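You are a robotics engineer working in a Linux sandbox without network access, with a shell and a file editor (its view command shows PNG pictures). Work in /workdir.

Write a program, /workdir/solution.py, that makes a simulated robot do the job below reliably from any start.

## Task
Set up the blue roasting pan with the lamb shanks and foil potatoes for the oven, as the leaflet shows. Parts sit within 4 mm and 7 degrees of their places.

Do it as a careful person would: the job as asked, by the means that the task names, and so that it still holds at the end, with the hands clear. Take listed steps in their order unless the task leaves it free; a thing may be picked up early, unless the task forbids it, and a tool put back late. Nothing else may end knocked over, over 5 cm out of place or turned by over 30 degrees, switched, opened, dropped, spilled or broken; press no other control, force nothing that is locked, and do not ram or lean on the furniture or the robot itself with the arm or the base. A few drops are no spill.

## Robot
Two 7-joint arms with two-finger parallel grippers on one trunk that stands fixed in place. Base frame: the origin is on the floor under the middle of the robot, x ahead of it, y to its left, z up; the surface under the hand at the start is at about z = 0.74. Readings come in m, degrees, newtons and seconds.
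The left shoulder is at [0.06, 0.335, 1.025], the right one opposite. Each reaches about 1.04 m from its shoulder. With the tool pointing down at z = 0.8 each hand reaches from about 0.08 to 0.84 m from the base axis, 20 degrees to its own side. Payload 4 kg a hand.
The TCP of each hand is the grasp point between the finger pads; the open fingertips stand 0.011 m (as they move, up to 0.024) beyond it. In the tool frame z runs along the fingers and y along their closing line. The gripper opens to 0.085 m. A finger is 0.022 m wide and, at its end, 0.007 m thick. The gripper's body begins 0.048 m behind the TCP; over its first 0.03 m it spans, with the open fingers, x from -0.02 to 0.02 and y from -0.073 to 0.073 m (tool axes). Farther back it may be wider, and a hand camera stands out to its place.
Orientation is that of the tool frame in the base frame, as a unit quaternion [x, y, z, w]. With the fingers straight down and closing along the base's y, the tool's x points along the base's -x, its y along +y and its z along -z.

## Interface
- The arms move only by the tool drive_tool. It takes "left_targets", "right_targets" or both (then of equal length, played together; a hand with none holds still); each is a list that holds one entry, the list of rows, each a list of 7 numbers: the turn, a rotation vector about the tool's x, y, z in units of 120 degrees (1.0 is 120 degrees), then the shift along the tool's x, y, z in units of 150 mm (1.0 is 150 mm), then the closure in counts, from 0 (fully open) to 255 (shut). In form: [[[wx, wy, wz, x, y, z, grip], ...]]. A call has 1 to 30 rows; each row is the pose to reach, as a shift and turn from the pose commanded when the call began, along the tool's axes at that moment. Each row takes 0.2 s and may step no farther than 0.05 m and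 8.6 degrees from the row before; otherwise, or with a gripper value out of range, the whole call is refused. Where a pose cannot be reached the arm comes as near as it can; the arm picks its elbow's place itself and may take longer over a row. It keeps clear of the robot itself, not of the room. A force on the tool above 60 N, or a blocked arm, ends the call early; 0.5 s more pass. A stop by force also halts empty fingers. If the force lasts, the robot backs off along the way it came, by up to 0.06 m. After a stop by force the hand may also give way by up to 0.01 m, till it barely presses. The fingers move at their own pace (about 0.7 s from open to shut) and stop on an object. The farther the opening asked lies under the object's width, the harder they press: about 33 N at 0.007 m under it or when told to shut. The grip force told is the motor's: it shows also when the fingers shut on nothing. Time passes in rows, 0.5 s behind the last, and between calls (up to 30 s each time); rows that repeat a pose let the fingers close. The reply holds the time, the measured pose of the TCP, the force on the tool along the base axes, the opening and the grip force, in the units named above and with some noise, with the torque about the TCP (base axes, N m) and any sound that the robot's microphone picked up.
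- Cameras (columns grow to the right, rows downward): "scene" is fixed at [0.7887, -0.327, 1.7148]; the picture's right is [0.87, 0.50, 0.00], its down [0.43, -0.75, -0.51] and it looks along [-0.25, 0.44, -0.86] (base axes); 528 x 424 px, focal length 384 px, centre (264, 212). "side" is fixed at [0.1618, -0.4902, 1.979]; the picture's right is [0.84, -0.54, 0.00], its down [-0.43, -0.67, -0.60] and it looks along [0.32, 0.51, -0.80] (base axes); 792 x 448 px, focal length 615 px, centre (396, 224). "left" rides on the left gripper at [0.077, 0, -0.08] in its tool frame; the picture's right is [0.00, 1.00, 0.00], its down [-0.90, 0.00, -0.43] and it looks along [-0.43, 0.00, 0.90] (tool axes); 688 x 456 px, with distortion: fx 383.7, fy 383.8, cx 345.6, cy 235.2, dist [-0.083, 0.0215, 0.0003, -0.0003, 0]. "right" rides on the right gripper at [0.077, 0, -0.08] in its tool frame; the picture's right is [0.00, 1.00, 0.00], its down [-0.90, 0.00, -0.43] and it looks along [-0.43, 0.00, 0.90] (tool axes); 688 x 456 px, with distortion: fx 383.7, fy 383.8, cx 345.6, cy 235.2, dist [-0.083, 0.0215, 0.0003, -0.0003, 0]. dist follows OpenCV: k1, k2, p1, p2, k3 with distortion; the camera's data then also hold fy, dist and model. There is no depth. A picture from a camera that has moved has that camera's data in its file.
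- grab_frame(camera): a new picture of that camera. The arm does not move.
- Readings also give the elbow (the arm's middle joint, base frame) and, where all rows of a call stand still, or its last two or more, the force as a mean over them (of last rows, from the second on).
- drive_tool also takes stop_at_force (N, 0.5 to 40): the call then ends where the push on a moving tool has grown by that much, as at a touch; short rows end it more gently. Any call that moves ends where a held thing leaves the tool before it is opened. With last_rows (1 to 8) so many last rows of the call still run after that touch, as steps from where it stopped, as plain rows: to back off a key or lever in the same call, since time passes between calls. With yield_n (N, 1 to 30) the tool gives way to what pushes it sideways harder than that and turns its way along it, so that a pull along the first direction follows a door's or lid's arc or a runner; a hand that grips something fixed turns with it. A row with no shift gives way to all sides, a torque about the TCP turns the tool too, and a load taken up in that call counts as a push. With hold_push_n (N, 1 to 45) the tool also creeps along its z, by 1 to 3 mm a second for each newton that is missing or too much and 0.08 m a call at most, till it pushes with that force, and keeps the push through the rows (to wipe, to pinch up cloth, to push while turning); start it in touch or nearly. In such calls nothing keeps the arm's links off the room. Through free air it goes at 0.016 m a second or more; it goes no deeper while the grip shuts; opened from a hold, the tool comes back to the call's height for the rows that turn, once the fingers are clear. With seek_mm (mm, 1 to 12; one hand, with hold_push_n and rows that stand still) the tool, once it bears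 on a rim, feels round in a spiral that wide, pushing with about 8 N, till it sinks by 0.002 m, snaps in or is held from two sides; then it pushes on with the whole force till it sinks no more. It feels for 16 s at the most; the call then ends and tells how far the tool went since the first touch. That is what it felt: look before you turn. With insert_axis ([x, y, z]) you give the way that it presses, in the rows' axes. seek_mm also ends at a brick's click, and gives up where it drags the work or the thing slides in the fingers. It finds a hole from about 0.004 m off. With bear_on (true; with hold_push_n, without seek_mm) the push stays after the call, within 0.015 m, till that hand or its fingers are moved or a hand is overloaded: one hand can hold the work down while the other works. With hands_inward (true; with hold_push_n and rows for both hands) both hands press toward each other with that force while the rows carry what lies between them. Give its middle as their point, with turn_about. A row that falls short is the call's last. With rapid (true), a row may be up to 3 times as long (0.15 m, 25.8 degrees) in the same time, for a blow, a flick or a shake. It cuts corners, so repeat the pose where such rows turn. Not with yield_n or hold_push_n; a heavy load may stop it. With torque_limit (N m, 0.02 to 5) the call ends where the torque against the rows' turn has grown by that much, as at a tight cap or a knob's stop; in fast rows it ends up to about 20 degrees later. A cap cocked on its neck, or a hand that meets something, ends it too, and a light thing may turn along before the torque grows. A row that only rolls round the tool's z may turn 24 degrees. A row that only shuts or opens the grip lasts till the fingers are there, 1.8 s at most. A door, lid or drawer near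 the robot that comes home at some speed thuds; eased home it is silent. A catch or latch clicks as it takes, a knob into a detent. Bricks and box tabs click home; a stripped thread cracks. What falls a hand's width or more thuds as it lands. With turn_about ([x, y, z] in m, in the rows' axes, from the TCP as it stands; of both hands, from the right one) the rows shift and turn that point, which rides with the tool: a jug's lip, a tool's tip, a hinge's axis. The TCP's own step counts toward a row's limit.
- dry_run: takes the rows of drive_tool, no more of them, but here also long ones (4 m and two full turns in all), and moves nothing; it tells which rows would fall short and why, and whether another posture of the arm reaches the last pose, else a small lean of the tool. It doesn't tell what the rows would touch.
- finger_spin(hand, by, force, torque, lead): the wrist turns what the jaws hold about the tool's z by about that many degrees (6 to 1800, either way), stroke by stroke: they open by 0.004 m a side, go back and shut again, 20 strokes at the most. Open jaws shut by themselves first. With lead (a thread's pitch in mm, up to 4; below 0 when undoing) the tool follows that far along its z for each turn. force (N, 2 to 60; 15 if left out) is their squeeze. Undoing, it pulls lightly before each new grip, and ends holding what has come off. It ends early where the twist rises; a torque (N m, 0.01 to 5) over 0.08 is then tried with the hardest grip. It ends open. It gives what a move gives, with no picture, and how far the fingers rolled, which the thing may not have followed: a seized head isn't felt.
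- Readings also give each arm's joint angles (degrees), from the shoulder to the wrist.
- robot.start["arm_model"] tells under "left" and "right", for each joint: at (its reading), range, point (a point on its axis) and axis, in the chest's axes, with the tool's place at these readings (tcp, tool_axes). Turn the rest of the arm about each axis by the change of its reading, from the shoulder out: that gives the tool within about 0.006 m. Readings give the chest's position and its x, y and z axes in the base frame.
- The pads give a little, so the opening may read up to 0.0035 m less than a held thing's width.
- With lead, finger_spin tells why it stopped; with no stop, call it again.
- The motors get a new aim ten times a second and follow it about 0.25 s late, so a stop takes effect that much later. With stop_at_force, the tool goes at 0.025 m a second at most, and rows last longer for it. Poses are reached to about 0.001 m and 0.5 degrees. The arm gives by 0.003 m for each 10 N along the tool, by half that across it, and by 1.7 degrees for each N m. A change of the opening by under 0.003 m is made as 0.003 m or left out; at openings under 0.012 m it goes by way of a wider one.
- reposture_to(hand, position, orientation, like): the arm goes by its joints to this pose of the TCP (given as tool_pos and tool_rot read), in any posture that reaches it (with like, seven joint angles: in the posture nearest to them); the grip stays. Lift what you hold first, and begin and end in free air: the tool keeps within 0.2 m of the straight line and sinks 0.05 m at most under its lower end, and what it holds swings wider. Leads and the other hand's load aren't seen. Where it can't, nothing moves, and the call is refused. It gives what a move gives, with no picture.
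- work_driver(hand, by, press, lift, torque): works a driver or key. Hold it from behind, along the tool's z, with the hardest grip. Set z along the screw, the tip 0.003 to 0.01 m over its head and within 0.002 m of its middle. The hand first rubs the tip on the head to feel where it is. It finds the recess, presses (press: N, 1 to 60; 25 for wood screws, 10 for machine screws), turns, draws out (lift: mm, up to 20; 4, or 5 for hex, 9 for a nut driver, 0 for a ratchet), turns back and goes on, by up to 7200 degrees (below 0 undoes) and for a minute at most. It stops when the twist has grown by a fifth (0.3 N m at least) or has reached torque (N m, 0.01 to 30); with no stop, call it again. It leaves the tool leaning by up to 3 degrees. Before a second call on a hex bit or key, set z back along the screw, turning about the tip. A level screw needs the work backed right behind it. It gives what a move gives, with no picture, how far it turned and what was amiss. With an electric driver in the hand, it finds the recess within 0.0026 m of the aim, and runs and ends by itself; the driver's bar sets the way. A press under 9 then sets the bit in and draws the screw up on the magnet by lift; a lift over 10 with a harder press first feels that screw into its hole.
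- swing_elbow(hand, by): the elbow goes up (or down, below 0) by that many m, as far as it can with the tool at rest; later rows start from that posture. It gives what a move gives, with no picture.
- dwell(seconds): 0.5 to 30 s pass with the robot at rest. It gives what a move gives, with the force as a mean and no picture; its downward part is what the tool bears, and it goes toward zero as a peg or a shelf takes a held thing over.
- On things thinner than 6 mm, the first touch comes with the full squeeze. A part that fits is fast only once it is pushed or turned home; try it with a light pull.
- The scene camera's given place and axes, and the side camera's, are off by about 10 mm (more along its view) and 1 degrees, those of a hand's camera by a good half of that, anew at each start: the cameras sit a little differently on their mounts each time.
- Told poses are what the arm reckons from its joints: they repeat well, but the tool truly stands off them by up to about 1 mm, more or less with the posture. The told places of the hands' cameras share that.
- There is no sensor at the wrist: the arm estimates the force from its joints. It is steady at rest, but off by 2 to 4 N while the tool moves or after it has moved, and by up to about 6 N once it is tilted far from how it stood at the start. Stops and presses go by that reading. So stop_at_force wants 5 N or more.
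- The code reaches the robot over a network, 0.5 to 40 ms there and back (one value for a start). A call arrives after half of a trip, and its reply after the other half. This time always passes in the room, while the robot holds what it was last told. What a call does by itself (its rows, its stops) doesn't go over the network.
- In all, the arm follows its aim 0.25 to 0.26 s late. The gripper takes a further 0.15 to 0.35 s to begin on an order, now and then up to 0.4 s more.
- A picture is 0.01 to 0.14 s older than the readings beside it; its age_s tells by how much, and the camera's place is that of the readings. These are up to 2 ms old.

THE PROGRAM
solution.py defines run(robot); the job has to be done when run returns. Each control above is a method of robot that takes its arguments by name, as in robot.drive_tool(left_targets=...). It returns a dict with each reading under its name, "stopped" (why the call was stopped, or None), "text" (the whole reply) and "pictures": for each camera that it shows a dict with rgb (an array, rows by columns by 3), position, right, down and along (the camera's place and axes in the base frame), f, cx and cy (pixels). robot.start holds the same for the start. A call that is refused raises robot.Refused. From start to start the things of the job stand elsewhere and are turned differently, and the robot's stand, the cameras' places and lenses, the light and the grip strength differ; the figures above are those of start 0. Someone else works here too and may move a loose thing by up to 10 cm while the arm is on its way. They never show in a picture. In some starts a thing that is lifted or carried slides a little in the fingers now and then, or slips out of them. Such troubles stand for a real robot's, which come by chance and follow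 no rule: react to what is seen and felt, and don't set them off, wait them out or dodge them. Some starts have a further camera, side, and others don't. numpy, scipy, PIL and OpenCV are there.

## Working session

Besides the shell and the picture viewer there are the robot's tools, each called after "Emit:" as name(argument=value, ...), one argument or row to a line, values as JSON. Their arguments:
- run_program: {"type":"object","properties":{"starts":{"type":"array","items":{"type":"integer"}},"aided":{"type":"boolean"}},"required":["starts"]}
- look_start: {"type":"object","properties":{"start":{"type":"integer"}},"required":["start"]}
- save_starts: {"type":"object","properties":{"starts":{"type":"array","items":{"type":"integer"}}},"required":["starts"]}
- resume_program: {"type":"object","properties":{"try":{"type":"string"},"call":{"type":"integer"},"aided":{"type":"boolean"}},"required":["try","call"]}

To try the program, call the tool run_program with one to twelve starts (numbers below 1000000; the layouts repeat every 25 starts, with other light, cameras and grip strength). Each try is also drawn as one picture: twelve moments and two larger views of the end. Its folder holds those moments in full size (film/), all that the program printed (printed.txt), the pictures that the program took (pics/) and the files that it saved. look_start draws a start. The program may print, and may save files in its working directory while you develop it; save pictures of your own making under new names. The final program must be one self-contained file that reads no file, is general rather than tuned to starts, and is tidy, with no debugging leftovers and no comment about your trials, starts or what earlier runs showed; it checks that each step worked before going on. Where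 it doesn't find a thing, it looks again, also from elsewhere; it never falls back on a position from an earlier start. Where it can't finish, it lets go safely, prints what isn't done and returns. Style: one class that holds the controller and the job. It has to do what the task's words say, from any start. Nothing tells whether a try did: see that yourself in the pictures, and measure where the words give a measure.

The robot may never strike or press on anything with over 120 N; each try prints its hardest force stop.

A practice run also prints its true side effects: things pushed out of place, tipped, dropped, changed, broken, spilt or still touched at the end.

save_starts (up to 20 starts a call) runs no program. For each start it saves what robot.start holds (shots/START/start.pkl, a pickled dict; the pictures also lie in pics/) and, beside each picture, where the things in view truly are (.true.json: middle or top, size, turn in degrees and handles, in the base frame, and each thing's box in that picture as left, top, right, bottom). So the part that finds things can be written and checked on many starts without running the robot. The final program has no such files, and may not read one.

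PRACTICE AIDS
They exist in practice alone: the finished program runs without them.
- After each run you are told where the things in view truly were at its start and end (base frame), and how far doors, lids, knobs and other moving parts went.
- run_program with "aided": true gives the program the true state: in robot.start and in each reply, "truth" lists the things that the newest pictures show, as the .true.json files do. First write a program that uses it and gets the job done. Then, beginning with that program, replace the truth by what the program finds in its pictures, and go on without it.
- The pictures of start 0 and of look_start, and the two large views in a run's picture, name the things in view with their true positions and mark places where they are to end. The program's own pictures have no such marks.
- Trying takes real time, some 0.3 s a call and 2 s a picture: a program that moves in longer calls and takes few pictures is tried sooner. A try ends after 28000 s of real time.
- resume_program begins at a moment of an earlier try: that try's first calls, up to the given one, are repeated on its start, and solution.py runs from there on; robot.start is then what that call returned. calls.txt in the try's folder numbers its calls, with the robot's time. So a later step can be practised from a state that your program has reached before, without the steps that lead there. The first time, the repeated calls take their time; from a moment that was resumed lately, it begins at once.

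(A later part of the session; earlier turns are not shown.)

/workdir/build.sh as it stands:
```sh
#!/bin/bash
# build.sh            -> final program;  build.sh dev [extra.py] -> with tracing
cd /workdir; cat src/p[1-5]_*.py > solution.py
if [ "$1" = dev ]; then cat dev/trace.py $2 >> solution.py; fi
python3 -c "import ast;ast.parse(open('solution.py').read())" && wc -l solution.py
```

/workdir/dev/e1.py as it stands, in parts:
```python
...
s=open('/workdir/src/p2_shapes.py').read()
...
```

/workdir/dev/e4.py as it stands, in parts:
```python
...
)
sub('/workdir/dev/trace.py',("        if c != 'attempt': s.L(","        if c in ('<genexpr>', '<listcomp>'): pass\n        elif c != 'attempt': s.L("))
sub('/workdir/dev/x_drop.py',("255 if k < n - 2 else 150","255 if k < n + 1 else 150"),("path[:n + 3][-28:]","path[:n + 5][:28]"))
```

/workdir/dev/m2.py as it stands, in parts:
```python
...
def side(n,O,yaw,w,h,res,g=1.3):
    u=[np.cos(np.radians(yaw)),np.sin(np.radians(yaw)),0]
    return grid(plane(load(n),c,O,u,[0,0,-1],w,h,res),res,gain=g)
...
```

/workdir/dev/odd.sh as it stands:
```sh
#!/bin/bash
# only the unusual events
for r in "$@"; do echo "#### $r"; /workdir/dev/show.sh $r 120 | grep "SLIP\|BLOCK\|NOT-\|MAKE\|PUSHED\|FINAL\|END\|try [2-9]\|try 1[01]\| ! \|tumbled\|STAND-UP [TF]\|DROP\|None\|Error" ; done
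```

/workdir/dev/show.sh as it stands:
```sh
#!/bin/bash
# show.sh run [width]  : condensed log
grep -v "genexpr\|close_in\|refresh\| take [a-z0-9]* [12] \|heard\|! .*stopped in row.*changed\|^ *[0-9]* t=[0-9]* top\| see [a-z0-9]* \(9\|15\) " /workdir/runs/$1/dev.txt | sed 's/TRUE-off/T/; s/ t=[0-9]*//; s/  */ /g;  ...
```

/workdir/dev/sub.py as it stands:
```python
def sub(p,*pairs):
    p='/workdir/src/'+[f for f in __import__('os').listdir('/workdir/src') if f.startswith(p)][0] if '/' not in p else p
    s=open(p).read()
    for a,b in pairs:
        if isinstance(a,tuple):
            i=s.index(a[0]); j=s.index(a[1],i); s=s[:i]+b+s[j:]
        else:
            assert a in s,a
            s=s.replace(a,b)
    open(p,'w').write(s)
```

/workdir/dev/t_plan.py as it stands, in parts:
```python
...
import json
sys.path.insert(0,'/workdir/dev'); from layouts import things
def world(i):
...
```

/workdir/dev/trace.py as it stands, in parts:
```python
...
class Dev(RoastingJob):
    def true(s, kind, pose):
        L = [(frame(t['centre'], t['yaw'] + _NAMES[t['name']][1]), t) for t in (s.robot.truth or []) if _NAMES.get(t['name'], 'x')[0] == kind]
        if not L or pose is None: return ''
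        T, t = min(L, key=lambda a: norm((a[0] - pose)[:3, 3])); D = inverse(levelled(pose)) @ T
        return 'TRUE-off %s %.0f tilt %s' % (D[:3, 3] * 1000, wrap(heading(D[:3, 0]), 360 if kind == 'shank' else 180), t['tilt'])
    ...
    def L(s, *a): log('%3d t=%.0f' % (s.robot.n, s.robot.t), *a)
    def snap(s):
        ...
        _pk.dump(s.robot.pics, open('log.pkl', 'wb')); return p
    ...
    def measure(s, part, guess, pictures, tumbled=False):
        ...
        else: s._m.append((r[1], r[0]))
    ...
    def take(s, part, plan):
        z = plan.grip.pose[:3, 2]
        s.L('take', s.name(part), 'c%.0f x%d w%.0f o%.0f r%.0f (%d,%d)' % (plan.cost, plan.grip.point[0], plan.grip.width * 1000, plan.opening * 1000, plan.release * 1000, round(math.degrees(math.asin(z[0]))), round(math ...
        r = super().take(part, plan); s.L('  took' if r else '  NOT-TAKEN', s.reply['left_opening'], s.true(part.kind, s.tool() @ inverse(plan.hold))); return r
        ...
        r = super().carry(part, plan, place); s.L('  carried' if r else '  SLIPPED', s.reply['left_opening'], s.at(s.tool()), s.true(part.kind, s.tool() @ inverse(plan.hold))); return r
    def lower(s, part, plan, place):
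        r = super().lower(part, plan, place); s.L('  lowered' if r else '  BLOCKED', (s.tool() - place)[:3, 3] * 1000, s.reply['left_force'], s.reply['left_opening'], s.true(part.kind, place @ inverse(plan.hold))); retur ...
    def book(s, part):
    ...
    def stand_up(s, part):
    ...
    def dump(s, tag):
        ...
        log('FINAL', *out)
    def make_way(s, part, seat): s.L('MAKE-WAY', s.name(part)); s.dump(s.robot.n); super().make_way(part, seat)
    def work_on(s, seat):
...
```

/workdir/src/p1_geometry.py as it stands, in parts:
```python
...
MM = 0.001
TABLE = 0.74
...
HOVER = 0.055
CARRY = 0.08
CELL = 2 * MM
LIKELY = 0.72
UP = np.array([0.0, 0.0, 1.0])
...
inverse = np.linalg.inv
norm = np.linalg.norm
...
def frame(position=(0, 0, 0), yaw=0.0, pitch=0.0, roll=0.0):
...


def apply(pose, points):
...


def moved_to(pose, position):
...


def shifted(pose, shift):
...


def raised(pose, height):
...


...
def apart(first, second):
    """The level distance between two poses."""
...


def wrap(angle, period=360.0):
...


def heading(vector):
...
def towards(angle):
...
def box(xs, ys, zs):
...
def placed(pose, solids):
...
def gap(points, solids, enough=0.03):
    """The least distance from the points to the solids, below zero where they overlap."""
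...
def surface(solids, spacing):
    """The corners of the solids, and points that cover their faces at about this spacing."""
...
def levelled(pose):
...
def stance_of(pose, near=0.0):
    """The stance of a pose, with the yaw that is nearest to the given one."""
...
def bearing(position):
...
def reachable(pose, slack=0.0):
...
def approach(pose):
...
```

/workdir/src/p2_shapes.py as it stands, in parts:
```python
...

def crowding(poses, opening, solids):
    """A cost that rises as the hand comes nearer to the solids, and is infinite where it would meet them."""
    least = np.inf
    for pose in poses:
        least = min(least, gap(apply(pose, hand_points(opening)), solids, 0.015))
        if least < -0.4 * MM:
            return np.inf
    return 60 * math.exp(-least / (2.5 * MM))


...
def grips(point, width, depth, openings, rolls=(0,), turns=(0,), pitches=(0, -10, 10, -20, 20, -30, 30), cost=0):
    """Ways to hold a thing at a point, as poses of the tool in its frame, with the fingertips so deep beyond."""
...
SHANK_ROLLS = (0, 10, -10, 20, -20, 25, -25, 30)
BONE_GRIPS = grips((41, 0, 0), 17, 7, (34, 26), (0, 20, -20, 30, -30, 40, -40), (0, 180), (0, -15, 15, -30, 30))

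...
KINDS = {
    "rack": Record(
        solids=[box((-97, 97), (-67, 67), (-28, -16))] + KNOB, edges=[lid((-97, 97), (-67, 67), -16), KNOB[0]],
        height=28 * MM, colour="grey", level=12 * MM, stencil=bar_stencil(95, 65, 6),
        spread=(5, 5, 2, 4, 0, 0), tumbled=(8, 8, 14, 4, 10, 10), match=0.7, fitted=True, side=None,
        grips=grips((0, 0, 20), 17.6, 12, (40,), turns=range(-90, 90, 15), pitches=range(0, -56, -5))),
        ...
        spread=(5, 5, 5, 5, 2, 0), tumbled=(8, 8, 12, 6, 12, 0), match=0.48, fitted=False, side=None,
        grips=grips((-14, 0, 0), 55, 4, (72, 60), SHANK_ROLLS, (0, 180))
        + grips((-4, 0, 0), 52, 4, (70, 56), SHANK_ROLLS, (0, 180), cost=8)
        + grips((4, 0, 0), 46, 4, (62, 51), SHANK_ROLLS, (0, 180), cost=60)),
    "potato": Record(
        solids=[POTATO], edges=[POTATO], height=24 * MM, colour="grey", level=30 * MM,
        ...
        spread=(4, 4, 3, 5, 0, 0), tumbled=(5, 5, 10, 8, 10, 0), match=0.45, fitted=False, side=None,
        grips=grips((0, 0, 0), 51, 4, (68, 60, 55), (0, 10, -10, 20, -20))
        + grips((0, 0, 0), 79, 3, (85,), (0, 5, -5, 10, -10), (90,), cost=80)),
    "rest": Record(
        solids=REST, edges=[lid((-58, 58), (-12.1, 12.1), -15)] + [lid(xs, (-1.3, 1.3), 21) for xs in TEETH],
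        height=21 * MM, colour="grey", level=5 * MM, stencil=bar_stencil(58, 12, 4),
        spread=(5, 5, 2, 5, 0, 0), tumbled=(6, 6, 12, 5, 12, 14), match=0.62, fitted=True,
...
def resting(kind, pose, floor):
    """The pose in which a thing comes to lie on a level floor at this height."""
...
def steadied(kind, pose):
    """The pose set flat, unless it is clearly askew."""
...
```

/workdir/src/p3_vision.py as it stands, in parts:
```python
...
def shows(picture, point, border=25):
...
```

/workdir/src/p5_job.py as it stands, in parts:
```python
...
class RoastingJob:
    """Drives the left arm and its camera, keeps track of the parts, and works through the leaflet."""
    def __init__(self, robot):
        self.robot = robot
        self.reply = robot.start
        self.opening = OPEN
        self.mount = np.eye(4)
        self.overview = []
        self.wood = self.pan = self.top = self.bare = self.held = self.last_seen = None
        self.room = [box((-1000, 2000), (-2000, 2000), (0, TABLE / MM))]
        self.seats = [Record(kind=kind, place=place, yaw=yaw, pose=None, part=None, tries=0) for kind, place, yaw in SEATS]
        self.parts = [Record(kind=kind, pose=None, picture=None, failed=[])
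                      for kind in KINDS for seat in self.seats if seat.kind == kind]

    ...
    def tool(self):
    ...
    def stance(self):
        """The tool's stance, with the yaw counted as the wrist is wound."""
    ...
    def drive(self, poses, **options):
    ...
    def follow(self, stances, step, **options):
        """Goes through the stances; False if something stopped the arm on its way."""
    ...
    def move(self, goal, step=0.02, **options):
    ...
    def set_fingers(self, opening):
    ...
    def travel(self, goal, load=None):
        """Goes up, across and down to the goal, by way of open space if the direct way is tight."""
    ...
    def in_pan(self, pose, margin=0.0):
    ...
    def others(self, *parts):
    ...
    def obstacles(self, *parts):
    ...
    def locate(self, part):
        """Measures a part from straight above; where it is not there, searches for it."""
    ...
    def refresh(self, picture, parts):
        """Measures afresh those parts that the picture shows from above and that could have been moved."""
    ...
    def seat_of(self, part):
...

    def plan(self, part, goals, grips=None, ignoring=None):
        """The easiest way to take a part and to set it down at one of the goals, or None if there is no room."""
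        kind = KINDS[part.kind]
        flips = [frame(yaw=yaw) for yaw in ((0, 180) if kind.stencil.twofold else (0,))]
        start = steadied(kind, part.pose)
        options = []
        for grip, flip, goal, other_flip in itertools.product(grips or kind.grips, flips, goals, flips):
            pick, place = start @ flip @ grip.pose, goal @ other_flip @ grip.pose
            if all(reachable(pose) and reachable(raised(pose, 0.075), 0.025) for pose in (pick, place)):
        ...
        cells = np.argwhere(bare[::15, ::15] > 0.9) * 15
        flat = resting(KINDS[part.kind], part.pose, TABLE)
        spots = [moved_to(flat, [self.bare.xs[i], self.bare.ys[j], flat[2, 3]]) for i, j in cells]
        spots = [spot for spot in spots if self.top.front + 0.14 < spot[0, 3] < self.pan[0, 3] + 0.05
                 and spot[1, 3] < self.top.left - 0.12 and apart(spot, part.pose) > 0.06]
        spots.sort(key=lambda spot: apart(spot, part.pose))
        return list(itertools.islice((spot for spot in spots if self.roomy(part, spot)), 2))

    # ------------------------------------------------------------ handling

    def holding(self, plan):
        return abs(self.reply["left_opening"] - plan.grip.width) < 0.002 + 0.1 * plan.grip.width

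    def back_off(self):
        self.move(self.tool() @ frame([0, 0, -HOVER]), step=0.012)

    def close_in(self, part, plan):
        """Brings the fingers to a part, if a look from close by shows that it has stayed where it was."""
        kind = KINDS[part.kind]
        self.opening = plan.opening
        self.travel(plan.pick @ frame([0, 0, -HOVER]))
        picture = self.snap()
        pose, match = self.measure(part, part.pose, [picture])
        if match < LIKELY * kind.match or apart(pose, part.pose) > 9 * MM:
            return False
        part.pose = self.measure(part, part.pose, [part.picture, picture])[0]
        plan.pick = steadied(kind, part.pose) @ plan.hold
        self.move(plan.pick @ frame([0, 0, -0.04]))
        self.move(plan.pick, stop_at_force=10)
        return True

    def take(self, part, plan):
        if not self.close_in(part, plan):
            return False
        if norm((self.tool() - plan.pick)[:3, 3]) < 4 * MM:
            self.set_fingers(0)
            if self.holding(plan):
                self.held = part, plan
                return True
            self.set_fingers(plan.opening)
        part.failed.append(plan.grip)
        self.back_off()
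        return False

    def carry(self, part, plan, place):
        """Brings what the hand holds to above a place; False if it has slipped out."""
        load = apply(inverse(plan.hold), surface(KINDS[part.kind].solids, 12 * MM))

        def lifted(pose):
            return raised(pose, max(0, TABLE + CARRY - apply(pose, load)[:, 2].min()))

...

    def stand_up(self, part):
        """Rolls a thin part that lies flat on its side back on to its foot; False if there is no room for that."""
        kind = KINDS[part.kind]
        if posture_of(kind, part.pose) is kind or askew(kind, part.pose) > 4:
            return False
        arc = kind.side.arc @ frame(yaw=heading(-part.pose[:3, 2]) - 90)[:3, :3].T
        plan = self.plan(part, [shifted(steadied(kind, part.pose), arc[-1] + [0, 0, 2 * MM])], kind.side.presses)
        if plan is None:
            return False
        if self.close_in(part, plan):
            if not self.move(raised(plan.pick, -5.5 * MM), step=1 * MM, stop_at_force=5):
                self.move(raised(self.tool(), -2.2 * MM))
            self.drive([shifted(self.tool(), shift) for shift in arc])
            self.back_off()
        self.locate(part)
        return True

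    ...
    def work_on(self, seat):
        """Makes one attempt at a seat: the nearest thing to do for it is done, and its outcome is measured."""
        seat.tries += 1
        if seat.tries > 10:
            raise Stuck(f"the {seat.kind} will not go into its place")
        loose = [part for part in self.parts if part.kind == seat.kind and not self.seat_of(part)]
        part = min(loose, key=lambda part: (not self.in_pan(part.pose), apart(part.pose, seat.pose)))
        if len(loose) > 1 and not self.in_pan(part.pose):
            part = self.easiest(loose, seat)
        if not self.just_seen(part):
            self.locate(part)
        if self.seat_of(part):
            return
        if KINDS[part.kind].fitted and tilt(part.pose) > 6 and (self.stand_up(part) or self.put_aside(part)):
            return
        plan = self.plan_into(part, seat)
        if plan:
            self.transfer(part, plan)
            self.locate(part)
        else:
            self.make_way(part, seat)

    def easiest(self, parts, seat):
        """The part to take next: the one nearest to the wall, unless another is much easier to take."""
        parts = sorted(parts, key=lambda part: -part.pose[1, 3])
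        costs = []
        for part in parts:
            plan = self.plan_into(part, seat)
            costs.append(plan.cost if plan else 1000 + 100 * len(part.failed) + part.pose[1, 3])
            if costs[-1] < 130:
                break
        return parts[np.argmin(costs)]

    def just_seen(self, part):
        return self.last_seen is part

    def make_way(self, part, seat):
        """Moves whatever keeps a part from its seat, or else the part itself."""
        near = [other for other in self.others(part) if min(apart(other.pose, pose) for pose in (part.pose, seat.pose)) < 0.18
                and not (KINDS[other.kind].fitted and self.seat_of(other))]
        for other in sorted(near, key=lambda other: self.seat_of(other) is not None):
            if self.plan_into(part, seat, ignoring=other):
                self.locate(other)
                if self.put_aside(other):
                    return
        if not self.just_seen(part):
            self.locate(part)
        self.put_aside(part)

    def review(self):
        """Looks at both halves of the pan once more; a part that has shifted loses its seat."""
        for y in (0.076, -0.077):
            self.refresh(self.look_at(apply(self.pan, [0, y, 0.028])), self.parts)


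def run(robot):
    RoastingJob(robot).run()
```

```bash
cd /workdir; cp -r src dev/src_v2; cat > /tmp/e.py <<'E'
import sys; sys.path.insert(0,'/workdir/dev')
from sub import sub
sub('p2',
 ('''def crowding(poses, opening, solids):
    """A cost that rises as the hand comes nearer to the solids, and is infinite where it would meet them."""''',
  '''def crowding(poses, opening, solids, leeway):
    """A cost that rises as the hand nears the solids, and is infinite where it would enter them by over the leeway."""'''),
 ('if least < -0.4 * MM:','if least < -leeway:'),
 (('        grips=grips((-14, 0, 0), 55','    "potato": Record('),
  '''        grips=grips((-24, 0, 0), 57, 4, (74, 61), SHANK_ROLLS, (0, 180))
        + grips((-14, 0, 0), 55, 4, (72, 59), SHANK_ROLLS, (0, 180), cost=5)
        + grips((-14, 0, 0), 55, -3, (59,), SHANK_ROLLS, (0, 180), cost=60)
        + grips((-4, 0, 0), 52, 4, (70, 56), SHANK_ROLLS, (0, 180), cost=90),
        pinches=grips((-24, 0, 0), 53, -10, (64, 58), PINCH_ROLLS, (0, 180))),
'''),
 (('        grips=grips((0, 0, 0), 51, 4','    "rest": Record('),
  '''        grips=grips((0, 0, 0), 51, 4, (68, 60, 55), (0, 10, -10, 20, -20))
        + grips((0, 0, 0), 50, -3, (55,), PINCH_ROLLS, cost=60)
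        + grips((0, 0, 0), 79, 3, (85,), (0, 5, -5, 10, -10), (90,), cost=120),
        pinches=grips((0, 0, 0), 47, -9, (58, 52), PINCH_ROLLS)),
'''),
 ('BONE_GRIPS =','PINCH_ROLLS = (0, 5, -5, 10, -10, 15, -15, 20, -20)\nBONE_GRIPS ='),
)
sub('p5',
 ('        self.mount = np.eye(4)\n        self.overview','        self.leeway = BRUSH\n        self.mount = np.eye(4)\n        self.overview'),
 (('    def plan(self, part, goals','    # ------------------------------------------------------------ handling'),
'''    def plan(self, part, goals, grips=None, ignoring=(), drops=(0,)):
        """The easiest way to take a part and to let it go at one of the goals, or None if there is no room.

        It may be let go from one of the drops above the goal, where the fingers have more room.
        """
        kind = KINDS[part.kind]
        flips = [frame(yaw=yaw) for yaw in ((0, 180) if kind.stencil.twofold else (0,))]
        start = steadied(kind, part.pose)
        options = []
        for grip, flip, goal, other_flip in itertools.product(grips or kind.grips, flips, goals, flips):
            pick, place = start @ flip @ grip.pose, goal @ other_flip @ grip.pose
            turns = [wrap(heading(pose[:3, 0]) - bearing(pose[:3, 3])) for pose in (pick, place)]
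            if grips and abs(turns[0] - turns[1]) > 45:
                continue
            if all(reachable(pose) and reachable(raised(pose, 0.075), 0.025) for pose in (pick, place)):
                cost = grip.cost + 0.05 * norm(turns, 1) + 40 * sum(grip is failed for failed in part.failed)
                options.append(Record(cost=cost, grip=grip, hold=flip @ grip.pose, pick=pick, place=place, goal=goal))
        around = self.obstacles(part, *ignoring)
        own = placed(start, kind.solids)
        lowest = min(piece.corners[:, 2].min() for piece in own)
        before = around + own + placed(frame([*start[:2, 3], lowest]), [box((-90, 90), (-90, 90), (-20, 0))])
        best = Record(cost=np.inf)
        for option in sorted(options, key=lambda option: option.cost):
            if option.cost >= best.cost:
                break
            cost, option.opening = min((crowding(approach(option.pick), opening, before, self.leeway), opening)
                                       for opening in option.grip.openings)
            option.cost += cost
            if option.cost < best.cost:
                after = around + placed(option.goal, kind.solids)
                cost, option.release, option.drop = min(
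                    (crowding(approach(raised(option.place, drop)), opening, after, self.leeway) + 2 * drop / MM,
                     opening, drop) for opening in option.grip.openings for drop in drops)
                lifts = [raised(pose, rise) for pose in (option.pick, option.place) for rise in (0.012, 0.03)]
                option.cost += cost + crowding(lifts, option.grip.width, around, self.leeway) / 2
                best = min(best, option, key=lambda option: option.cost)
        return best if best.cost < np.inf else None

    def plan_into(self, part, seat, ignoring=()):
        """The plan for a seat, if no loose part lies in it."""
        kind = KINDS[part.kind]
        loose = [piece for other in self.others(part, *ignoring) if not self.seat_of(other)
                 for piece in placed(other.pose, KINDS[other.kind].solids)]
        if gap(apply(seat.pose, surface(kind.solids, 6 * MM)), loose) < -self.leeway - 0.6 * MM:
            return None
        return self.plan(part, [seat.pose], ignoring=ignoring, drops=(0,) if kind.fitted else (0, 8 * MM))

    def clearance(self, part, pose):
        return gap(apply(pose, surface(KINDS[part.kind].solids, 12 * MM)), self.obstacles(part)[1:], 0.07)

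    def bare_spots(self, part):
        """Poses on the bare top with room all round them, the nearest first."""
        bare = cv2.blur(np.nan_to_num(self.bare.cells).astype(np.float32), (60, 60), borderType=cv2.BORDER_CONSTANT)
        cells = np.argwhere(bare[::15, ::15] > 0.9) * 15
        flat = resting(KINDS[part.kind], part.pose, TABLE)
        spots = [moved_to(flat, [self.bare.xs[i], self.bare.ys[j], flat[2, 3]]) for i, j in cells]
        spots = [spot for spot in spots if self.top.front + 0.14 < spot[0, 3] < self.pan[0, 3] + 0.05
                 and spot[1, 3] < self.top.left - 0.12 and apart(spot, part.pose) > 0.06]
        spots.sort(key=lambda spot: apart(spot, part.pose))
        return list(itertools.islice((spot for spot in spots if self.clearance(part, spot) > 0.033), 2))

'''),
 (('    def holding(self, plan):','    def stand_up(self'),
'''    def holding(self, plan):
        return self.reply["left_opening"] > 0.25 * plan.grip.width

    def firm(self, plan):
        """Whether the fingers still hold the part where it has the planned width."""
        return abs(self.reply["left_opening"] - plan.grip.width) < 0.002 + 0.1 * plan.grip.width

    def back_off(self):
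        self.move(self.tool() @ frame([0, 0, -HOVER]), step=0.012)

    def close_in(self, part, plan):
        """Brings the fingers to a part, unless a look from close by shows that it has been moved."""
        kind = KINDS[part.kind]
        self.opening = plan.opening
        self.travel(plan.pick @ frame([0, 0, -HOVER]))
        if kind.fitted or not self.in_pan(part.pose):
            picture = self.snap()
            pose, match = self.measure(part, part.pose, [picture])
            if match < LIKELY * kind.match or apart(pose, part.pose) > 9 * MM:
                return False
            part.pose = self.measure(part, part.pose, [part.picture, picture])[0]
            plan.pick = steadied(kind, part.pose) @ plan.hold
        self.move(plan.pick @ frame([0, 0, -0.04]))
        self.move(plan.pick, stop_at_force=10)
        return True

    def take(self, part, plan):
        if self.close_in(part, plan):
            if norm((self.tool() - plan.pick)[:3, 3]) < 4 * MM:
                self.set_fingers(0)
                if self.firm(plan):
                    self.held = part, plan
                    return True
                self.set_fingers(plan.opening)
            self.back_off()
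        part.failed.append(plan.grip)
        return False

    def carry(self, part, plan, place):
        """Brings what the hand holds to above a place, higher if it dangles; False if it has slipped out."""
        load = apply(inverse(plan.hold), surface(KINDS[part.kind].solids, 12 * MM))

        def lifted(pose):
            height = TABLE + CARRY + (0 if self.firm(plan) else 0.06)
            return raised(pose, max(0, height - apply(pose, load)[:, 2].min()))

        for _ in range(3):
            arrived = self.move(lifted(self.tool())) and self.holding(plan) and self.travel(lifted(place), load)
            if arrived or not self.holding(plan):
                break
        return arrived and self.holding(plan)

    def lower(self, part, plan, place, drop=0):
        """Lowers what the hand holds until it bears, or to the drop above that; False if it stays too high."""
        def short():
            return self.tool()[2, 3] - place[2, 3]

        fitted = KINDS[part.kind].fitted
        bottom = raised(place, -2 * MM if fitted else -6 * MM)
        arrived = self.move(raised(place, drop or 8 * MM), stop_at_force=8)
        if drop:
            return short() < drop + 4 * MM
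        if arrived:
            self.move(bottom, step=1.6 * MM, stop_at_force=6)
        if short() > 2.5 * MM and self.holding(plan):
            if fitted and self.in_pan(place):
                down = (self.tool()[:3, :3].T @ [0, 0, -1]).tolist()
                self.drive([self.tool()] * 2, hold_push_n=12, seek_mm=4, insert_axis=down)
            else:
                self.move(bottom, step=1.6 * MM, stop_at_force=7)
        if short() > 9 * MM:
            return False
        if not fitted and self.holding(plan):
            # What has slid in leaning fingers bears early, and lies aside by a matching amount.
            slide = UP - place[2, 1] * place[:3, 1]
            aside = shifted(place, slide / slide[2] * short())
            self.drive([raised(self.tool(), 3 * MM), raised(aside, 3 * MM), raised(aside, 1.5 * MM)])
        return True

    def let_go(self, part, plan, opening):
        part.pose = self.tool() @ inverse(plan.hold)
        self.set_fingers(opening)
        self.held = None
        self.back_off()

    def put_back(self, part, plan):
        """Sets what the hand holds down where it came from, or on the bare top if that was the pan."""
        spots = self.bare_spots(part) if self.in_pan(part.pose) else []
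        place = shifted(plan.pick, (spots[0] - part.pose)[:3, 3]) if spots else plan.pick
        if self.carry(part, plan, place):
            self.lower(part, plan, place)
        self.let_go(part, plan, plan.opening)

    def transfer(self, part, plan):
        """Lifts a part to its goal, and looks where it has come to lie."""
        if self.take(part, plan):
            above = self.carry(part, plan, plan.place) and self.firm(plan)
            if above and self.lower(part, plan, plan.place, plan.drop) or not self.holding(plan):
                self.let_go(part, plan, plan.release)
            else:
                part.failed.append(plan.grip)
                self.put_back(part, plan)
        self.locate(part)

    def draw(self, part, goals, grips):
        """Slides a part to one of the goals without lifting it clear; False if there is no room for that."""
        plan = self.plan(part, goals, grips)
        if plan is None:
            return False
        if self.take(part, plan):
            way = [raised(plan.pick, 2 * MM), raised(plan.place, 2 * MM), raised(plan.place, 0.5 * MM)]
            self.follow([stance_of(pose, self.stance()[3]) for pose in way], 4 * MM, stop_at_force=20)
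            self.let_go(part, plan, plan.release)
        self.locate(part)
        return True

    def nudge(self, part, seat):
        """Takes a shank or potato that lies just off its seat by its top, and slides it home."""
        kind = KINDS[part.kind]
        if kind.fitted or norm((part.pose - seat.pose)[:3, 3]) > 12 * MM or seat.tries % 4 == 0:
            return False
        return self.draw(part, [seat.pose], kind.pinches)

    def put_aside(self, part):
        """Moves a part to where it has room. A shank that cannot be lifted is drawn there by its bone."""
        plan = self.plan(part, self.bare_spots(part))
        if plan:
            self.transfer(part, plan)
            return True
        if part.kind != "shank" or self.in_pan(part.pose):
            return False
        ways = [[shifted(levelled(part.pose), distance * towards(angle)) for distance in (0.03, 0.06, 0.09)]
                for angle in range(-180, 180, 45)]
        goals = [way[-1] for way in ways if min(self.clearance(part, pose) for pose in way) > -2 * MM]
        return self.draw(part, sorted(goals, key=lambda goal: -self.clearance(part, goal))[:2], BONE_GRIPS)

'''),
 ('kind.side.presses)','kind.side.presses)'),
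 (('        plan = self.plan_into(part, seat)\n        if plan:\n            self.transfer','    def easiest'),
'''        if not self.nudge(part, seat):
            plan = self.plan_into(part, seat)
            if plan:
                self.transfer(part, plan)
            elif not self.make_way(part, seat):
                self.leeway += MM
                self.last_seen = None
                return
        self.leeway = BRUSH

'''),
 (('    def just_seen','    def review'),
'''    def make_way(self, part, seat):
        """Moves a part to where it is easier to take, or else moves what is in the way; False if nothing can be."""
        spots = self.bare_spots(part)
        stand_ins = [Record(kind=part.kind, pose=spot, failed=[]) for spot in spots[:1]]
        if any(self.plan_into(stand_in, seat, [part]) for stand_in in stand_ins):
            if self.put_aside(part):
                return True

            def freed(others):
                return self.plan(part, spots, ignoring=others)
        else:
            def freed(others):
                return self.plan_into((stand_ins + [part])[0], seat, others + [part])

        def distance(other):
            return min(apart(other.pose, part.pose), apart(other.pose, seat.pose))

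        near = [other for other in self.others(part)
                if distance(other) < 0.18 and not (KINDS[other.kind].fitted and self.seat_of(other))]
        near.sort(key=lambda other: (self.seat_of(other) is not None, distance(other)))
        for other in [other for other in near if freed([other])] or (near if freed(near) else []):
            self.locate(other)
            if self.put_aside(other):
                return True
        return False

'''),
 ('if not self.just_seen(part):','if self.last_seen is not part:'),
)
sub('p1',('CELL = 2','BRUSH = 0.4 * MM\nCELL = 2'))
sub('/workdir/dev/trace.py',
 ("def lower(s, part, plan, place):\n        r = super().lower(part, plan, place)","def lower(s, part, plan, place, drop=0):\n        r = super().lower(part, plan, place, drop)"),
 ("s.dump(s.robot.n); super().make_way(part, seat)","s.dump(s.robot.n); return super().make_way(part, seat)"),
 ("'c%.0f x%d w%.0f o%.0f r%.0f (%d,%d)' % (plan.cost,","'c%.0f d%.0f x%d w%.0f o%.0f r%.0f (%d,%d)' % (plan.cost, plan.drop * 1000,"),
 ("    def make_way","""    def refresh(s, picture, parts):
        super().refresh(picture, parts)
        for part in parts:
            seat = s.seat_of(part)
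            if seat and KINDS[part.kind].fitted and apart(picture.pose, part.pose) < 0.11 and shows(picture, part.pose[:3, 3], 70):
                pose, m = RoastingJob.measure(s, part, seat.pose, [picture]); D = inverse(seat.pose) @ pose
                s.L('    refresh-fixed', part.kind, 'd%.0f' % (apart(picture.pose, part.pose) * 1000), 'm%.2f' % m, D[:3, 3] * 1000, '%.1f' % heading(D[:3, 0]), s.true(part.kind, pose))
    def make_way"""),
)
E
python3 /tmp/e.py; grep -n "def book" -A4 src/p5_job.py; sed -i 's/^def desc.*/&/; s/return .c%.0f x%d/return "d%.0f "%(pl.drop*1000)+'"'"'c%.0f x%d/' dev/t_plan.py; cd dev; time python3 t_plan.py 0 3 12
```

```text
363:    def book(self, part):
364-        for seat in self.open_seats(part):
365-            seat.part = part if self.sits(part, seat) else None
366-
367-    # ------------------------------------------------------------ planning
0 sha d0 c57 x-24 w57 o74 r74 (0,30) | sha d8 c80 x-14 w55 o72 r59 (0,0) 24s
3 sha d0 c49 x-24 w57 o74 r74 (0,30) | sha d8 c80 x-14 w55 o72 r59 (0,0) | pot d8 c116 x0 w51 o68 r55 (0,-10) 25s
12 sha d0 c50 x-24 w57 o74 r74 (0,30) | !shank wall 38 yaw 177 | aside d0 c32 x-24 w57 o74 r74 (0,-25) | bone d0 c28 x41 w17 o34 r34 (0,-20) 22s
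real	1m11.345s
user	2m2.721s
sys	0m0.335s
```

```bash
cd /workdir; ./build.sh dev
```

```text
1481 solution.py
```

Emit:
run_program(
  starts=[12,16,18,9],
  aided=true,
)

```text
start 12: the program ran to its end; ended at 427 s after 222 calls; force stops 0; side effects: none; picture: runs/014_start12/film.png
truly, at the start (base frame, m): pan divider middle [0.416, 0.412, 0.762], turned -86.0 degrees; bone rest middle [0.355, 0.621, 0.761], turned -99.0 degrees; potato rack middle [0.846, 0.107, 0.768], turned 15.0 degrees; lamb shank middle [0.673, 0.783, 0.779], turned 177.0 degrees; lamb shank middle [0.678, 0.668, 0.779], turned -5.0 degrees; foil-wrapped potato middle [0.597, 0.113, 0.764], turned -179.0 degrees; foil-wrapped potato middle [0.406, 0.145, 0.764], turned 143.0 degrees; foil-wrapped potato middle [0.49, 0.334, 0.764], turned -77.0 degrees; foil-wrapped potato middle [0.626, 0.032, 0.764], turned 178.0 degrees; flame cap middle [0.508, -0.483, 0.747], turned -90.0 degrees; pot support middle [0.569, -0.629, 0.787], turned -90.0 degrees; inner crown middle [0.513, -0.397, 0.748], turned -90.0 degrees; pot support middle [0.615, -0.629, 0.787], turned -90.0 degrees; red meat board middle [0.679, 0.714, 0.745], turned -92.0 degrees; ring cover middle [0.616, -0.515, 0.746], turned -90.0 degrees; blue roasting pan middle [0.68, 0.415, 0.766], turned -90.0 degrees
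truly, at the end (base frame, m): pan divider middle [0.68, 0.416, 0.767], turned -90.0 degrees; bone rest middle [0.726, 0.492, 0.766], turned -90.0 degrees; potato rack middle [0.681, 0.337, 0.773], turned 90.0 degrees; lamb shank middle [0.681, 0.457, 0.774], turned 0.0 degrees; lamb shank middle [0.679, 0.526, 0.774], turned -2.0 degrees; foil-wrapped potato middle [0.727, 0.372, 0.773], turned -177.0 degrees; foil-wrapped potato middle [0.632, 0.302, 0.773], turned 178.0 degrees; foil-wrapped potato middle [0.729, 0.304, 0.773], turned 178.0 degrees; foil-wrapped potato middle [0.633, 0.371, 0.773], turned 180.0 degrees; blue roasting pan middle [0.68, 0.415, 0.766], turned -90.0 degrees; gas knob middle [0.513, -0.21, 0.752], turned -90.0 degrees
The pan is set up as the leaflet shows.

start 16: the program ran to its end; ended at 510 s after 277 calls; force stops 0; side effects: none; picture: runs/014_start16/film.png
truly, at the start (base frame, m): pan divider middle [0.438, 0.314, 0.762], turned -177.0 degrees; bone rest middle [0.498, 0.614, 0.761], turned 78.0 degrees; potato rack middle [0.895, 0.05, 0.768], turned 94.0 degrees; lamb shank middle [0.754, 0.755, 0.77], turned 0.0 degrees; lamb shank middle [0.415, 0.477, 0.769], turned -6.0 degrees; foil-wrapped potato middle [0.49, 0.152, 0.764], turned -35.0 degrees; foil-wrapped potato middle [0.452, -0.049, 0.764], turned 103.0 degrees; foil-wrapped potato middle [0.61, 0.14, 0.764], turned -158.0 degrees; foil-wrapped potato middle [0.554, -0.012, 0.764], turned 21.0 degrees; flame ring middle [0.58, -0.17, 0.746], turned -90.0 degrees; gas knob middle [0.513, -0.26, 0.752], turned -90.0 degrees; blue roasting pan middle [0.68, 0.365, 0.766], turned -90.0 degrees; gas jet middle [0.515, -0.32,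 0.749], turned -90.0 degrees; red meat board middle [0.693, 0.645, 0.745], turned -90.0 degrees
truly, at the end (base frame, m): pan divider middle [0.679, 0.366, 0.767], turned -90.0 degrees; bone rest middle [0.726, 0.442, 0.766], turned 90.0 degrees; potato rack middle [0.681, 0.288, 0.773], turned 90.0 degrees; lamb shank middle [0.681, 0.408, 0.774], turned 0.0 degrees; lamb shank middle [0.68, 0.476, 0.774], turned -2.0 degrees; foil-wrapped potato middle [0.73, 0.256, 0.773], turned 0.0 degrees; foil-wrapped potato middle [0.632, 0.321, 0.773], turned 178.0 degrees; foil-wrapped potato middle [0.633, 0.255, 0.773], turned 174.0 degrees; foil-wrapped potato middle [0.728, 0.32, 0.773], turned -2.0 degrees; inner crown middle [0.513, -0.447, 0.748], turned -90.0 degrees; blue roasting pan middle [0.68, 0.365, 0.766], turned -90.0 degrees; flame cap middle [0.508, -0.533, 0.747], turned -90.0 degrees; gas knob middle [0.513, -0.26, 0.752], turned -90.0 degrees
The pan is set up as the leaflet shows.

start 18: the program ran to its end; ended at 432 s after 219 calls; force stops 0; side effects: none; picture: runs/014_start18/film.png
truly, at the start (base frame, m): pan divider middle [0.428, 0.427, 0.762], turned 55.0 degrees; bone rest middle [0.467, 0.592, 0.761], turned -124.0 degrees; potato rack middle [0.831, 0.043, 0.768], turned -94.0 degrees; lamb shank middle [0.701, 0.659, 0.779], turned 2.0 degrees; lamb shank middle [0.699, 0.567, 0.779], turned -5.0 degrees; foil-wrapped potato middle [0.427, 0.29, 0.764], turned 163.0 degrees; foil-wrapped potato middle [0.317, 0.178, 0.764], turned -7.0 degrees; foil-wrapped potato middle [0.428, 0.073, 0.764], turned 28.0 degrees; foil-wrapped potato middle [0.656, -0.065, 0.764], turned -3.0 degrees; blue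 roasting pan middle [0.68, 0.315, 0.766], turned -90.0 degrees; red meat board middle [0.7, 0.613, 0.745], turned -92.0 degrees; flame ring middle [0.58, -0.22, 0.746], turned -90.0 degrees; gas knob middle [0.513, -0.31, 0.752], turned -90.0 degrees
truly, at the end (base frame, m): pan divider middle [0.681, 0.316, 0.767], turned 90.0 degrees; bone rest middle [0.726, 0.392, 0.766], turned -90.0 degrees; potato rack middle [0.679, 0.239, 0.773], turned -91.0 degrees; lamb shank middle [0.68, 0.358, 0.774], turned 1.0 degrees; lamb shank middle [0.681, 0.427, 0.774], turned 0.0 degrees; foil-wrapped potato middle [0.729, 0.203, 0.773], turned 178.0 degrees; foil-wrapped potato middle [0.63, 0.206, 0.773], turned -180.0 degrees; foil-wrapped potato middle [0.728, 0.272, 0.773], turned -1.0 degrees; foil-wrapped potato middle [0.632, 0.271, 0.773], turned 2.0 degrees; gas jet middle [0.515, -0.37, 0.749], turned -90.0 degrees; blue roasting pan middle [0.68, 0.315, 0.766], turned -90.0 degrees; inner crown middle [0.513, -0.497, 0.748], turned -90.0 degrees; gas knob middle [0.513, -0.31, 0.752], turned -90.0 degrees
The pan is set up as the leaflet shows.

start 9: the program ran to its end; ended at 685 s after 367 calls; force stops 0; side effects: none; picture: runs/014_start9/film.png
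truly, at the start (base frame, m): pan divider middle [0.455, 0.551, 0.762], turned -156.0 degrees; bone rest middle [0.454, 0.73, 0.761], turned 8.0 degrees; potato rack middle [0.882, 0.185, 0.768], turned -91.0 degrees; lamb shank middle [0.627, 0.856, 0.771], turned 178.0 degrees; lamb shank middle [0.694, 0.7, 0.779], turned -3.0 degrees; foil-wrapped potato middle [0.54, 0.229, 0.764], turned 97.0 degrees; foil-wrapped potato middle [0.479, 0.061, 0.764], turned 170.0 degrees; foil-wrapped potato middle [0.412, 0.383, 0.764], turned 37.0 degrees; foil-wrapped potato middle [0.613, 0.116, 0.764], turned 50.0 degrees; blue roasting pan middle [0.68, 0.465, 0.766], turned -90.0 degrees; flame ring middle [0.58, -0.07, 0.746], turned -90.0 degrees; red meat board middle [0.693, 0.746, 0.745], turned -90.0 degrees; gas knob middle [0.513, -0.16, 0.752], turned -90.0 degrees; gas jet middle [0.515, -0.22, 0.749], turned -90.0 degrees; spill dish middle [0.736, -0.063, 0.749], turned -90.0 degrees
truly, at the end (base frame, m): pan divider middle [0.681, 0.465, 0.767], turned 90.0 degrees; bone rest middle [0.726, 0.541, 0.766], turned 90.0 degrees; potato rack middle [0.683, 0.386, 0.773], turned -90.0 degrees; lamb shank middle [0.68, 0.508, 0.774], turned 0.0 degrees; lamb shank middle [0.68, 0.576, 0.774], turned 0.0 degrees; foil-wrapped potato middle [0.635, 0.353, 0.773], turned -4.0 degrees; foil-wrapped potato middle [0.479, 0.061, 0.764], turned 170.0 degrees; foil-wrapped potato middle [0.73, 0.354, 0.773], turned 2.0 degrees; foil-wrapped potato middle [0.742, 0.409, 0.773], turned -3.0 degrees; flame cap middle [0.508, -0.433, 0.747], turned -90.0 degrees; blue roasting pan middle [0.68, 0.465, 0.766], turned -90.0 degrees
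Cannot go on: the potato will not go into its place
Not done: the potato is not in its place at (48, -44) mm from the pan's middle.
Not done: the potato is not in its place at (-48, -44) mm from the pan's middle.
```

```bash
cd /workdir; dev/odd.sh 014_start12 014_start16 014_start18; dev/show.sh 014_start9 140 | grep -A200 "seat potato (48, -110, 28) try 1" | grep -v " see " | head -90
```

```text
#### 014_start12
 84 MAKE-WAY shank2
 94 BLOCKED [0.1 0.4 10.3] [0.1, 0.0, -1.2] 0.054 T [-1.3 -1.9 9.] -0 tilt 0
103 == seat shank (0, 43, 29) try 2 cpu 23
103 MAKE-WAY shank2
113 BLOCKED [-0.1 -0.7 9.] [0.9, 0.2, -2.5] 0.0547 T [-0.4 0.2 8.] -1 tilt 2
122 == seat shank (0, 43, 29) try 3 cpu 26
122 MAKE-WAY shank2
140 tumbled shank2 [-181.5 249. 19.6] 175.3 T11 T [0.2 -0.8 2.4] -0 tilt 11
140 == seat shank (0, 43, 29) try 4 cpu 30
150 PUSHED shank (0, 109, 29) [0. 3. 0.] drive_tool set_fingers let_go let_go
FINAL div(0,1) res(-0,1) rac(1,-1) sha(-1,2) sha(1,-1) pot(1,-1) pot(-0,-3) pot(-1,1) pot(1,0)
END t 427.5 calls 222 pics 46 open 0 tries [1, 1, 1, 1, 4, 1, 1, 1, 1]
#### 014_start16
 55 NOT-TAKEN 0.0405 T [25.6 -62.4 -46.7] -1 tilt 0
 59 == seat rack (0, -77, 28) try 2 cpu 14
 86 == seat shank (0, 109, 29) try 2 cpu 18
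 95 == seat shank (0, 109, 29) try 3 cpu 19
109 tumbled shank1 [73.7 390.4 23.] 0.4 T [0.4 0. 2.] -0 tilt 44
109 MAKE-WAY shank1
120 == seat shank (0, 43, 29) try 2 cpu 23
129 PUSHED shank (0, 109, 29) [0. 3. 0.] drive_tool set_fingers let_go let_go
132 == seat shank (0, 109, 29) try 4 cpu 25
134 MAKE-WAY shank2
140 PUSHED shank (0, 43, 29) [-1. 1. 0.] drive_tool set_fingers take take
141 PUSHED shank (0, 43, 29) [0. -1. 74.] drive_tool follow move carry
149 == seat shank (0, 109, 29) try 5 cpu 35
160 == seat shank (0, 43, 29) try 3 cpu 36
161 PUSHED shank (0, 109, 29) [-1. -3. 0.] drive_tool follow travel look_at
171 PUSHED shank (0, 109, 29) [1. 1. 0.] drive_tool set_fingers let_go let_go
175 PUSHED shank (0, 43, 29) [0. 1. -74.] drive_tool follow travel look_at
204 == seat potato (-48, -110, 28) try 2 cpu 47
 ! 208 stopped in row 1 : the held thing left the tool
210 NOT-TAKEN 0.0579 T [-1.1 24.9 -67.1] -3 tilt 0
212 == seat potato (-48, -110, 28) try 3 cpu 49
218 NOT-TAKEN 0.0516 T [-4.7 19.3 -51.] -3 tilt 0
220 == seat potato (-48, -110, 28) try 4 cpu 50
268 == seat shank (0, 109, 29) try 6 cpu 59
270 == seat potato (-48, -110, 28) try 5 cpu 60
FINAL div(-1,1) res(-0,1) rac(1,-0) sha(0,2) sha(1,-0) pot(2,1) pot(1,0) pot(-0,-1) pot(-0,0)
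END t 509.6 calls 277 pics 62 open 0 tries [1, 1, 2, 6, 3, 1, 5, 1, 1]
#### 014_start18
 ! 31 the left tool went since the first touch: [0.0076, -0.006, 0.0005]
 31 BLOCKED [8.9 -6.6 22.7] [7.6, 3.1, 4.2] 0.003 T [-9.3 6.4 24.] -1 tilt 14
 39 == seat divider (0, 0, 22) try 2 cpu 12
 ! 79 the left tool went since the first touch: [-0.0006, 0.0004, -0.0014]
110 PUSHED shank (0, 109, 29) [0. 3. 0.] drive_tool set_fingers let_go let_go
 ! 121 stopped in row 4 : the held thing left the tool
122 SLIPPED 0.0 [-252.6 -19.8 174.9] -17.3 T [-0.8 7.3 -140.2] 4 tilt 0
126 == seat potato (48, -110, 28) try 2 cpu 25
 ! 183 stopped in row 6 : the held thing left the tool
183 SLIPPED 0.0 [-33.5 -265. 116.4] -3.5 T [-7.4 46.8 -80.8] 2 tilt 0
189 == seat potato (-48, -44, 28) try 2 cpu 37
 ! 195 stopped in row 5 : the held thing left the tool
196 SLIPPED 0.0 [-29.2 -312.5 175.9] -3.2 T [-8. 7.4 -140.3] -4 tilt 0
200 == seat potato (-48, -44, 28) try 3 cpu 39
FINAL div(1,1) res(-0,1) rac(-1,1) sha(1,3) sha(0,-0) pot(1,-2) pot(-2,1) pot(-0,1) pot(-0,0)
END t 431.7 calls 219 pics 47 open 0 tries [2, 1, 1, 1, 1, 2, 1, 1, 3]
145 == seat potato (48, -110, 28) try 1 cpu 26
147 take potato6 c73 d0 x0 w51 o68 r55 (0,-20) -> [48.3 -109.9 28.] 0.2
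152 took 0.0504 T [0.1 -2. -0.9] -2 tilt 2
154 carried 0.048 [48.2 -103.2 114.1] 0.5 T [1.9 -4.1 -5.5] 2 tilt 13
158 lowered [-0.7 2.4 7.5] [0.0, -1.1, -1.3] 0.048 T [0.9 -1.2 2.] 2 tilt 13
160 released 0.0543 T [0.9 4.8 0.] 1 tilt 0
162 == seat potato (48, -110, 28) try 2 cpu 29
162 take potato6 c33 d0 x0 w47 o58 r58 (0,-20) -> [48.3 -109.9 28.] 0.2
168 NOT-TAKEN 0.0581 T [2.3 -24.6 -49.3] -2 tilt 0
170 == seat potato (48, -110, 28) try 3 cpu 30
170 take potato6 c56 d0 x0 w47 o52 r58 (0,-15) -> [48.3 -109.9 28.] 0.2
176 NOT-TAKEN 0.0517 T [2.5 -18.1 -49.5] -4 tilt 0
178 == seat potato (48, -110, 28) try 4 cpu 30
178 MAKE-WAY potato6
178 == seat potato (48, -110, 28) try 5 cpu 38
180 take potato6 c58 d0 x0 w47 o58 r58 (10,-20) -> [48.3 -109.9 28.] 0.2
 ! 184 stopped in row 1 : the held thing left the tool
186 NOT-TAKEN 0.0576 T [11.2 -25.9 -64.2] 6 tilt 0
192 tumbled potato6 [61.7 -121.2 32.9] 8.5 T2 T [-1.3 1.4 -4.9] -2 tilt 0
192 == seat potato (48, -110, 28) try 6 cpu 40
192 take potato6 c124 d0 x0 w51 o68 r55 (0,-20) -> [48.3 -109.9 28.] 0.2
196 took 0.0444 T [-2.9 -6. -12.4] -4 tilt 9
 ! 197 stopped in row 3 : the held thing left the tool
197 SLIPPED 0.0 [60.3 -115.1 95.] 8.7 T [0.1 0.7 -50.4] -6 tilt 39
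199 released 0.0548 T [12.9 -10.2 1.] 3 tilt 39
205 tumbled potato6 [64.5 -121.7 37.8] 5.4 T10 T [-3. 2. -8.8] -2 tilt 39
205 == seat potato (48, -110, 28) try 7 cpu 42
205 take potato6 c127 d8 x0 w51 o68 r68 (10,-20) -> [48.3 -109.9 28.] 0.2
209 took 0.044 T [-3.7 -6.4 -12.6] -0 tilt 40
 ! 210 stopped in row 3 : the held thing left the tool
210 SLIPPED 0.0009 [62.9 -116.2 95.5] 8.3 T [-9.6 21.7 -50.8] 4 tilt 15
212 released 0.068 T [3.9 7.8 1.] 8 tilt 15
214 == seat potato (48, -110, 28) try 8 cpu 44
214 take potato6 c120 d0 x0 w51 o68 r55 (0,-20) -> [48.3 -109.9 28.] 0.2
218 took 0.0488 T [-0.3 -0.9 2.4] 0 tilt 15
220 carried 0.0488 [48.5 -104.7 114.4] 0.3 T [-0.3 -0.6 2.2] -0 tilt 15
223 lowered [-0.1 -0.3 -0.4] [0.6, 0.6, -0.4] 0.0488 T [-0.1 -1.1 2.] -0 tilt 15
225 released 0.0552 T [-1.1 5.9 0.] -1 tilt 0
227 == seat potato (48, -110, 28) try 9 cpu 45
227 take potato6 c42 d0 x0 w47 o58 r58 (10,-15) -> [48.3 -109.9 28.] 0.2
233 NOT-TAKEN 0.0581 T [16.2 -18.3 -48.8] 1 tilt 0
235 == seat potato (48, -110, 28) try 10 cpu 47
235 take potato6 c46 d0 x0 w47 o58 r58 (20,-19) -> [48.3 -109.9 28.] 0.2
239 took 0.0449 T [0.3 -1.7 -0.8] 1 tilt 1
242 released 0.0572 T [0.9 -1.2 0.] 2 tilt 0
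244 SEATED potato6 (48, -110, 28) [1.7 -2.3 -2.7] T [0.9 -1.2 0.] 2 tilt 0
244 == seat potato (-48, -110, 28) try 1 cpu 48
246 take potato5 c77 d0 x0 w51 o68 r55 (0,-20) -> [-47.7 -110.1 28.] 0.2
251 took 0.0504 T [-1. -0.9 -1.] -1 tilt 3
253 carried 0.0493 [-47.8 -105. 114.7] 0.2 T [1. -2.3 -3.1] 2 tilt 8
257 lowered [-0.1 1.1 3.9] [0.6, 0.1, -0.6] 0.0488 T [0.9 -0.9 2.] 1 tilt 11
259 released 0.0552 T [0.9 3.1 0.] 1 tilt 0
261 == seat potato (-48, -110, 28) try 2 cpu 52
261 take potato5 c33 d0 x0 w47 o58 r58 (0,-20) -> [-47.7 -110.1 28.] 0.2
 ! 265 stopped in row 1 : the held thing left the tool
267 NOT-TAKEN 0.0576 T [0.3 -25. -66.3] -3 tilt 0
269 SEATED potato5 (-48, -110, 28) [1.8 -2.1 -0.5] T [1.9 -1.9 0.] -4 tilt 0
269 == seat potato (48, -44, 28) try 1 cpu 53
271 take potato4 c43 d0 x0 w51 o68 r55 (0,0) -> [48.1 -43.9 28.] 0.2
276 took 0.0513 T [1.4 -0.3 -1.5] -2 tilt 3
278 carried 0.0484 [48.3 -43.6 115.6] 0.2 T [2. 0.5 -8.] -2 tilt 15
282 lowered [-0.9 -0.3 10.5] [0.1, -0.2, -0.6] 0.0484 T [1.1 0.8 3.] -3 tilt 16
284 released 0.0548 T [1.1 -6.2 0.] -4 tilt 0
286 == seat potato (48, -44, 28) try 2 cpu 58
286 take potato4 c40 d0 x0 w47 o52 r58 (0,5) -> [48.1 -43.9 28.] 0.2
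292 NOT-TAKEN 0.0513 T [5.6 7.4 -55.3] -18 tilt 0
294 == seat potato (48, -44, 28) try 3 cpu 60
294 take potato4 c42 d0 x0 w47 o52 r58 (0,0) -> [48.1 -43.9 28.] -179.8
 ! 298 stopped in row 1 : the held thing left the tool
300 NOT-TAKEN 0.0519 T [-0.5 -0.4 -63.4] -15 tilt 0
302 == seat potato (48, -44, 28) try 4 cpu 61
302 take potato4 c144 d0 x0 w50 o55 r55 (20,0) -> [48.1 -43.9 28.] -179.8
306 took 0.0493 T [0.6 -0.3 -0.1] -0 tilt 4
308 carried 0.046 [39.7 -43.8 122.2] 0.4 T [0.8 -0.7 -4.9] 3 tilt 12
312 lowered [-0.4 -0.8 7.2] [0.7, 0.7, -0.8] 0.046 T [0.9 0.1 2.] 3 tilt 12
314 released 0.0557 T [0.9 5.1 0.] 3 tilt 0
316 == seat potato (48, -44, 28) try 5 cpu 63
316 take potato4 c40 d0 x0 w47 o58 r52 (0,-5) -> [48.1 -43.9 28.] -179.8
322 NOT-TAKEN 0.0581 T [-3.9 5.9 -55.9] -6 tilt 0
324 == seat potato (48, -44, 28) try 6 cpu 64
324 take potato4 c54 d0 x0 w47 o52 r58 (10,0) -> [48.1 -43.9 28.] -179.8
330 NOT-TAKEN 0.0519 T [-17. -3.3 -55.9] 3 tilt 0
332 == seat potato (48, -44, 28) try 7 cpu 66
332 take potato4 c58 d0 x0 w47 o58 r52 (10,-5) -> [48.1 -43.9 28.] -179.8
338 NOT-TAKEN 0.0583 T [-14.1 5.7 -55.7] 0 tilt 0
340 == seat potato (48, -44, 28) try 8 cpu 67
340 take potato4 c144 d8 x0 w50 o55 r55 (0,-10) -> [48.1 -43.9 28.] -179.8
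346 NOT-TAKEN 0.0548 T [-0. -13.4 -54.3] -3 tilt 0
348 == seat potato (48, -44, 28) try 9 cpu 69
348 take potato4 c166 d8 x0 w50 o55 r55 (0,15) -> [48.1 -43.9 28.] -179.8
```

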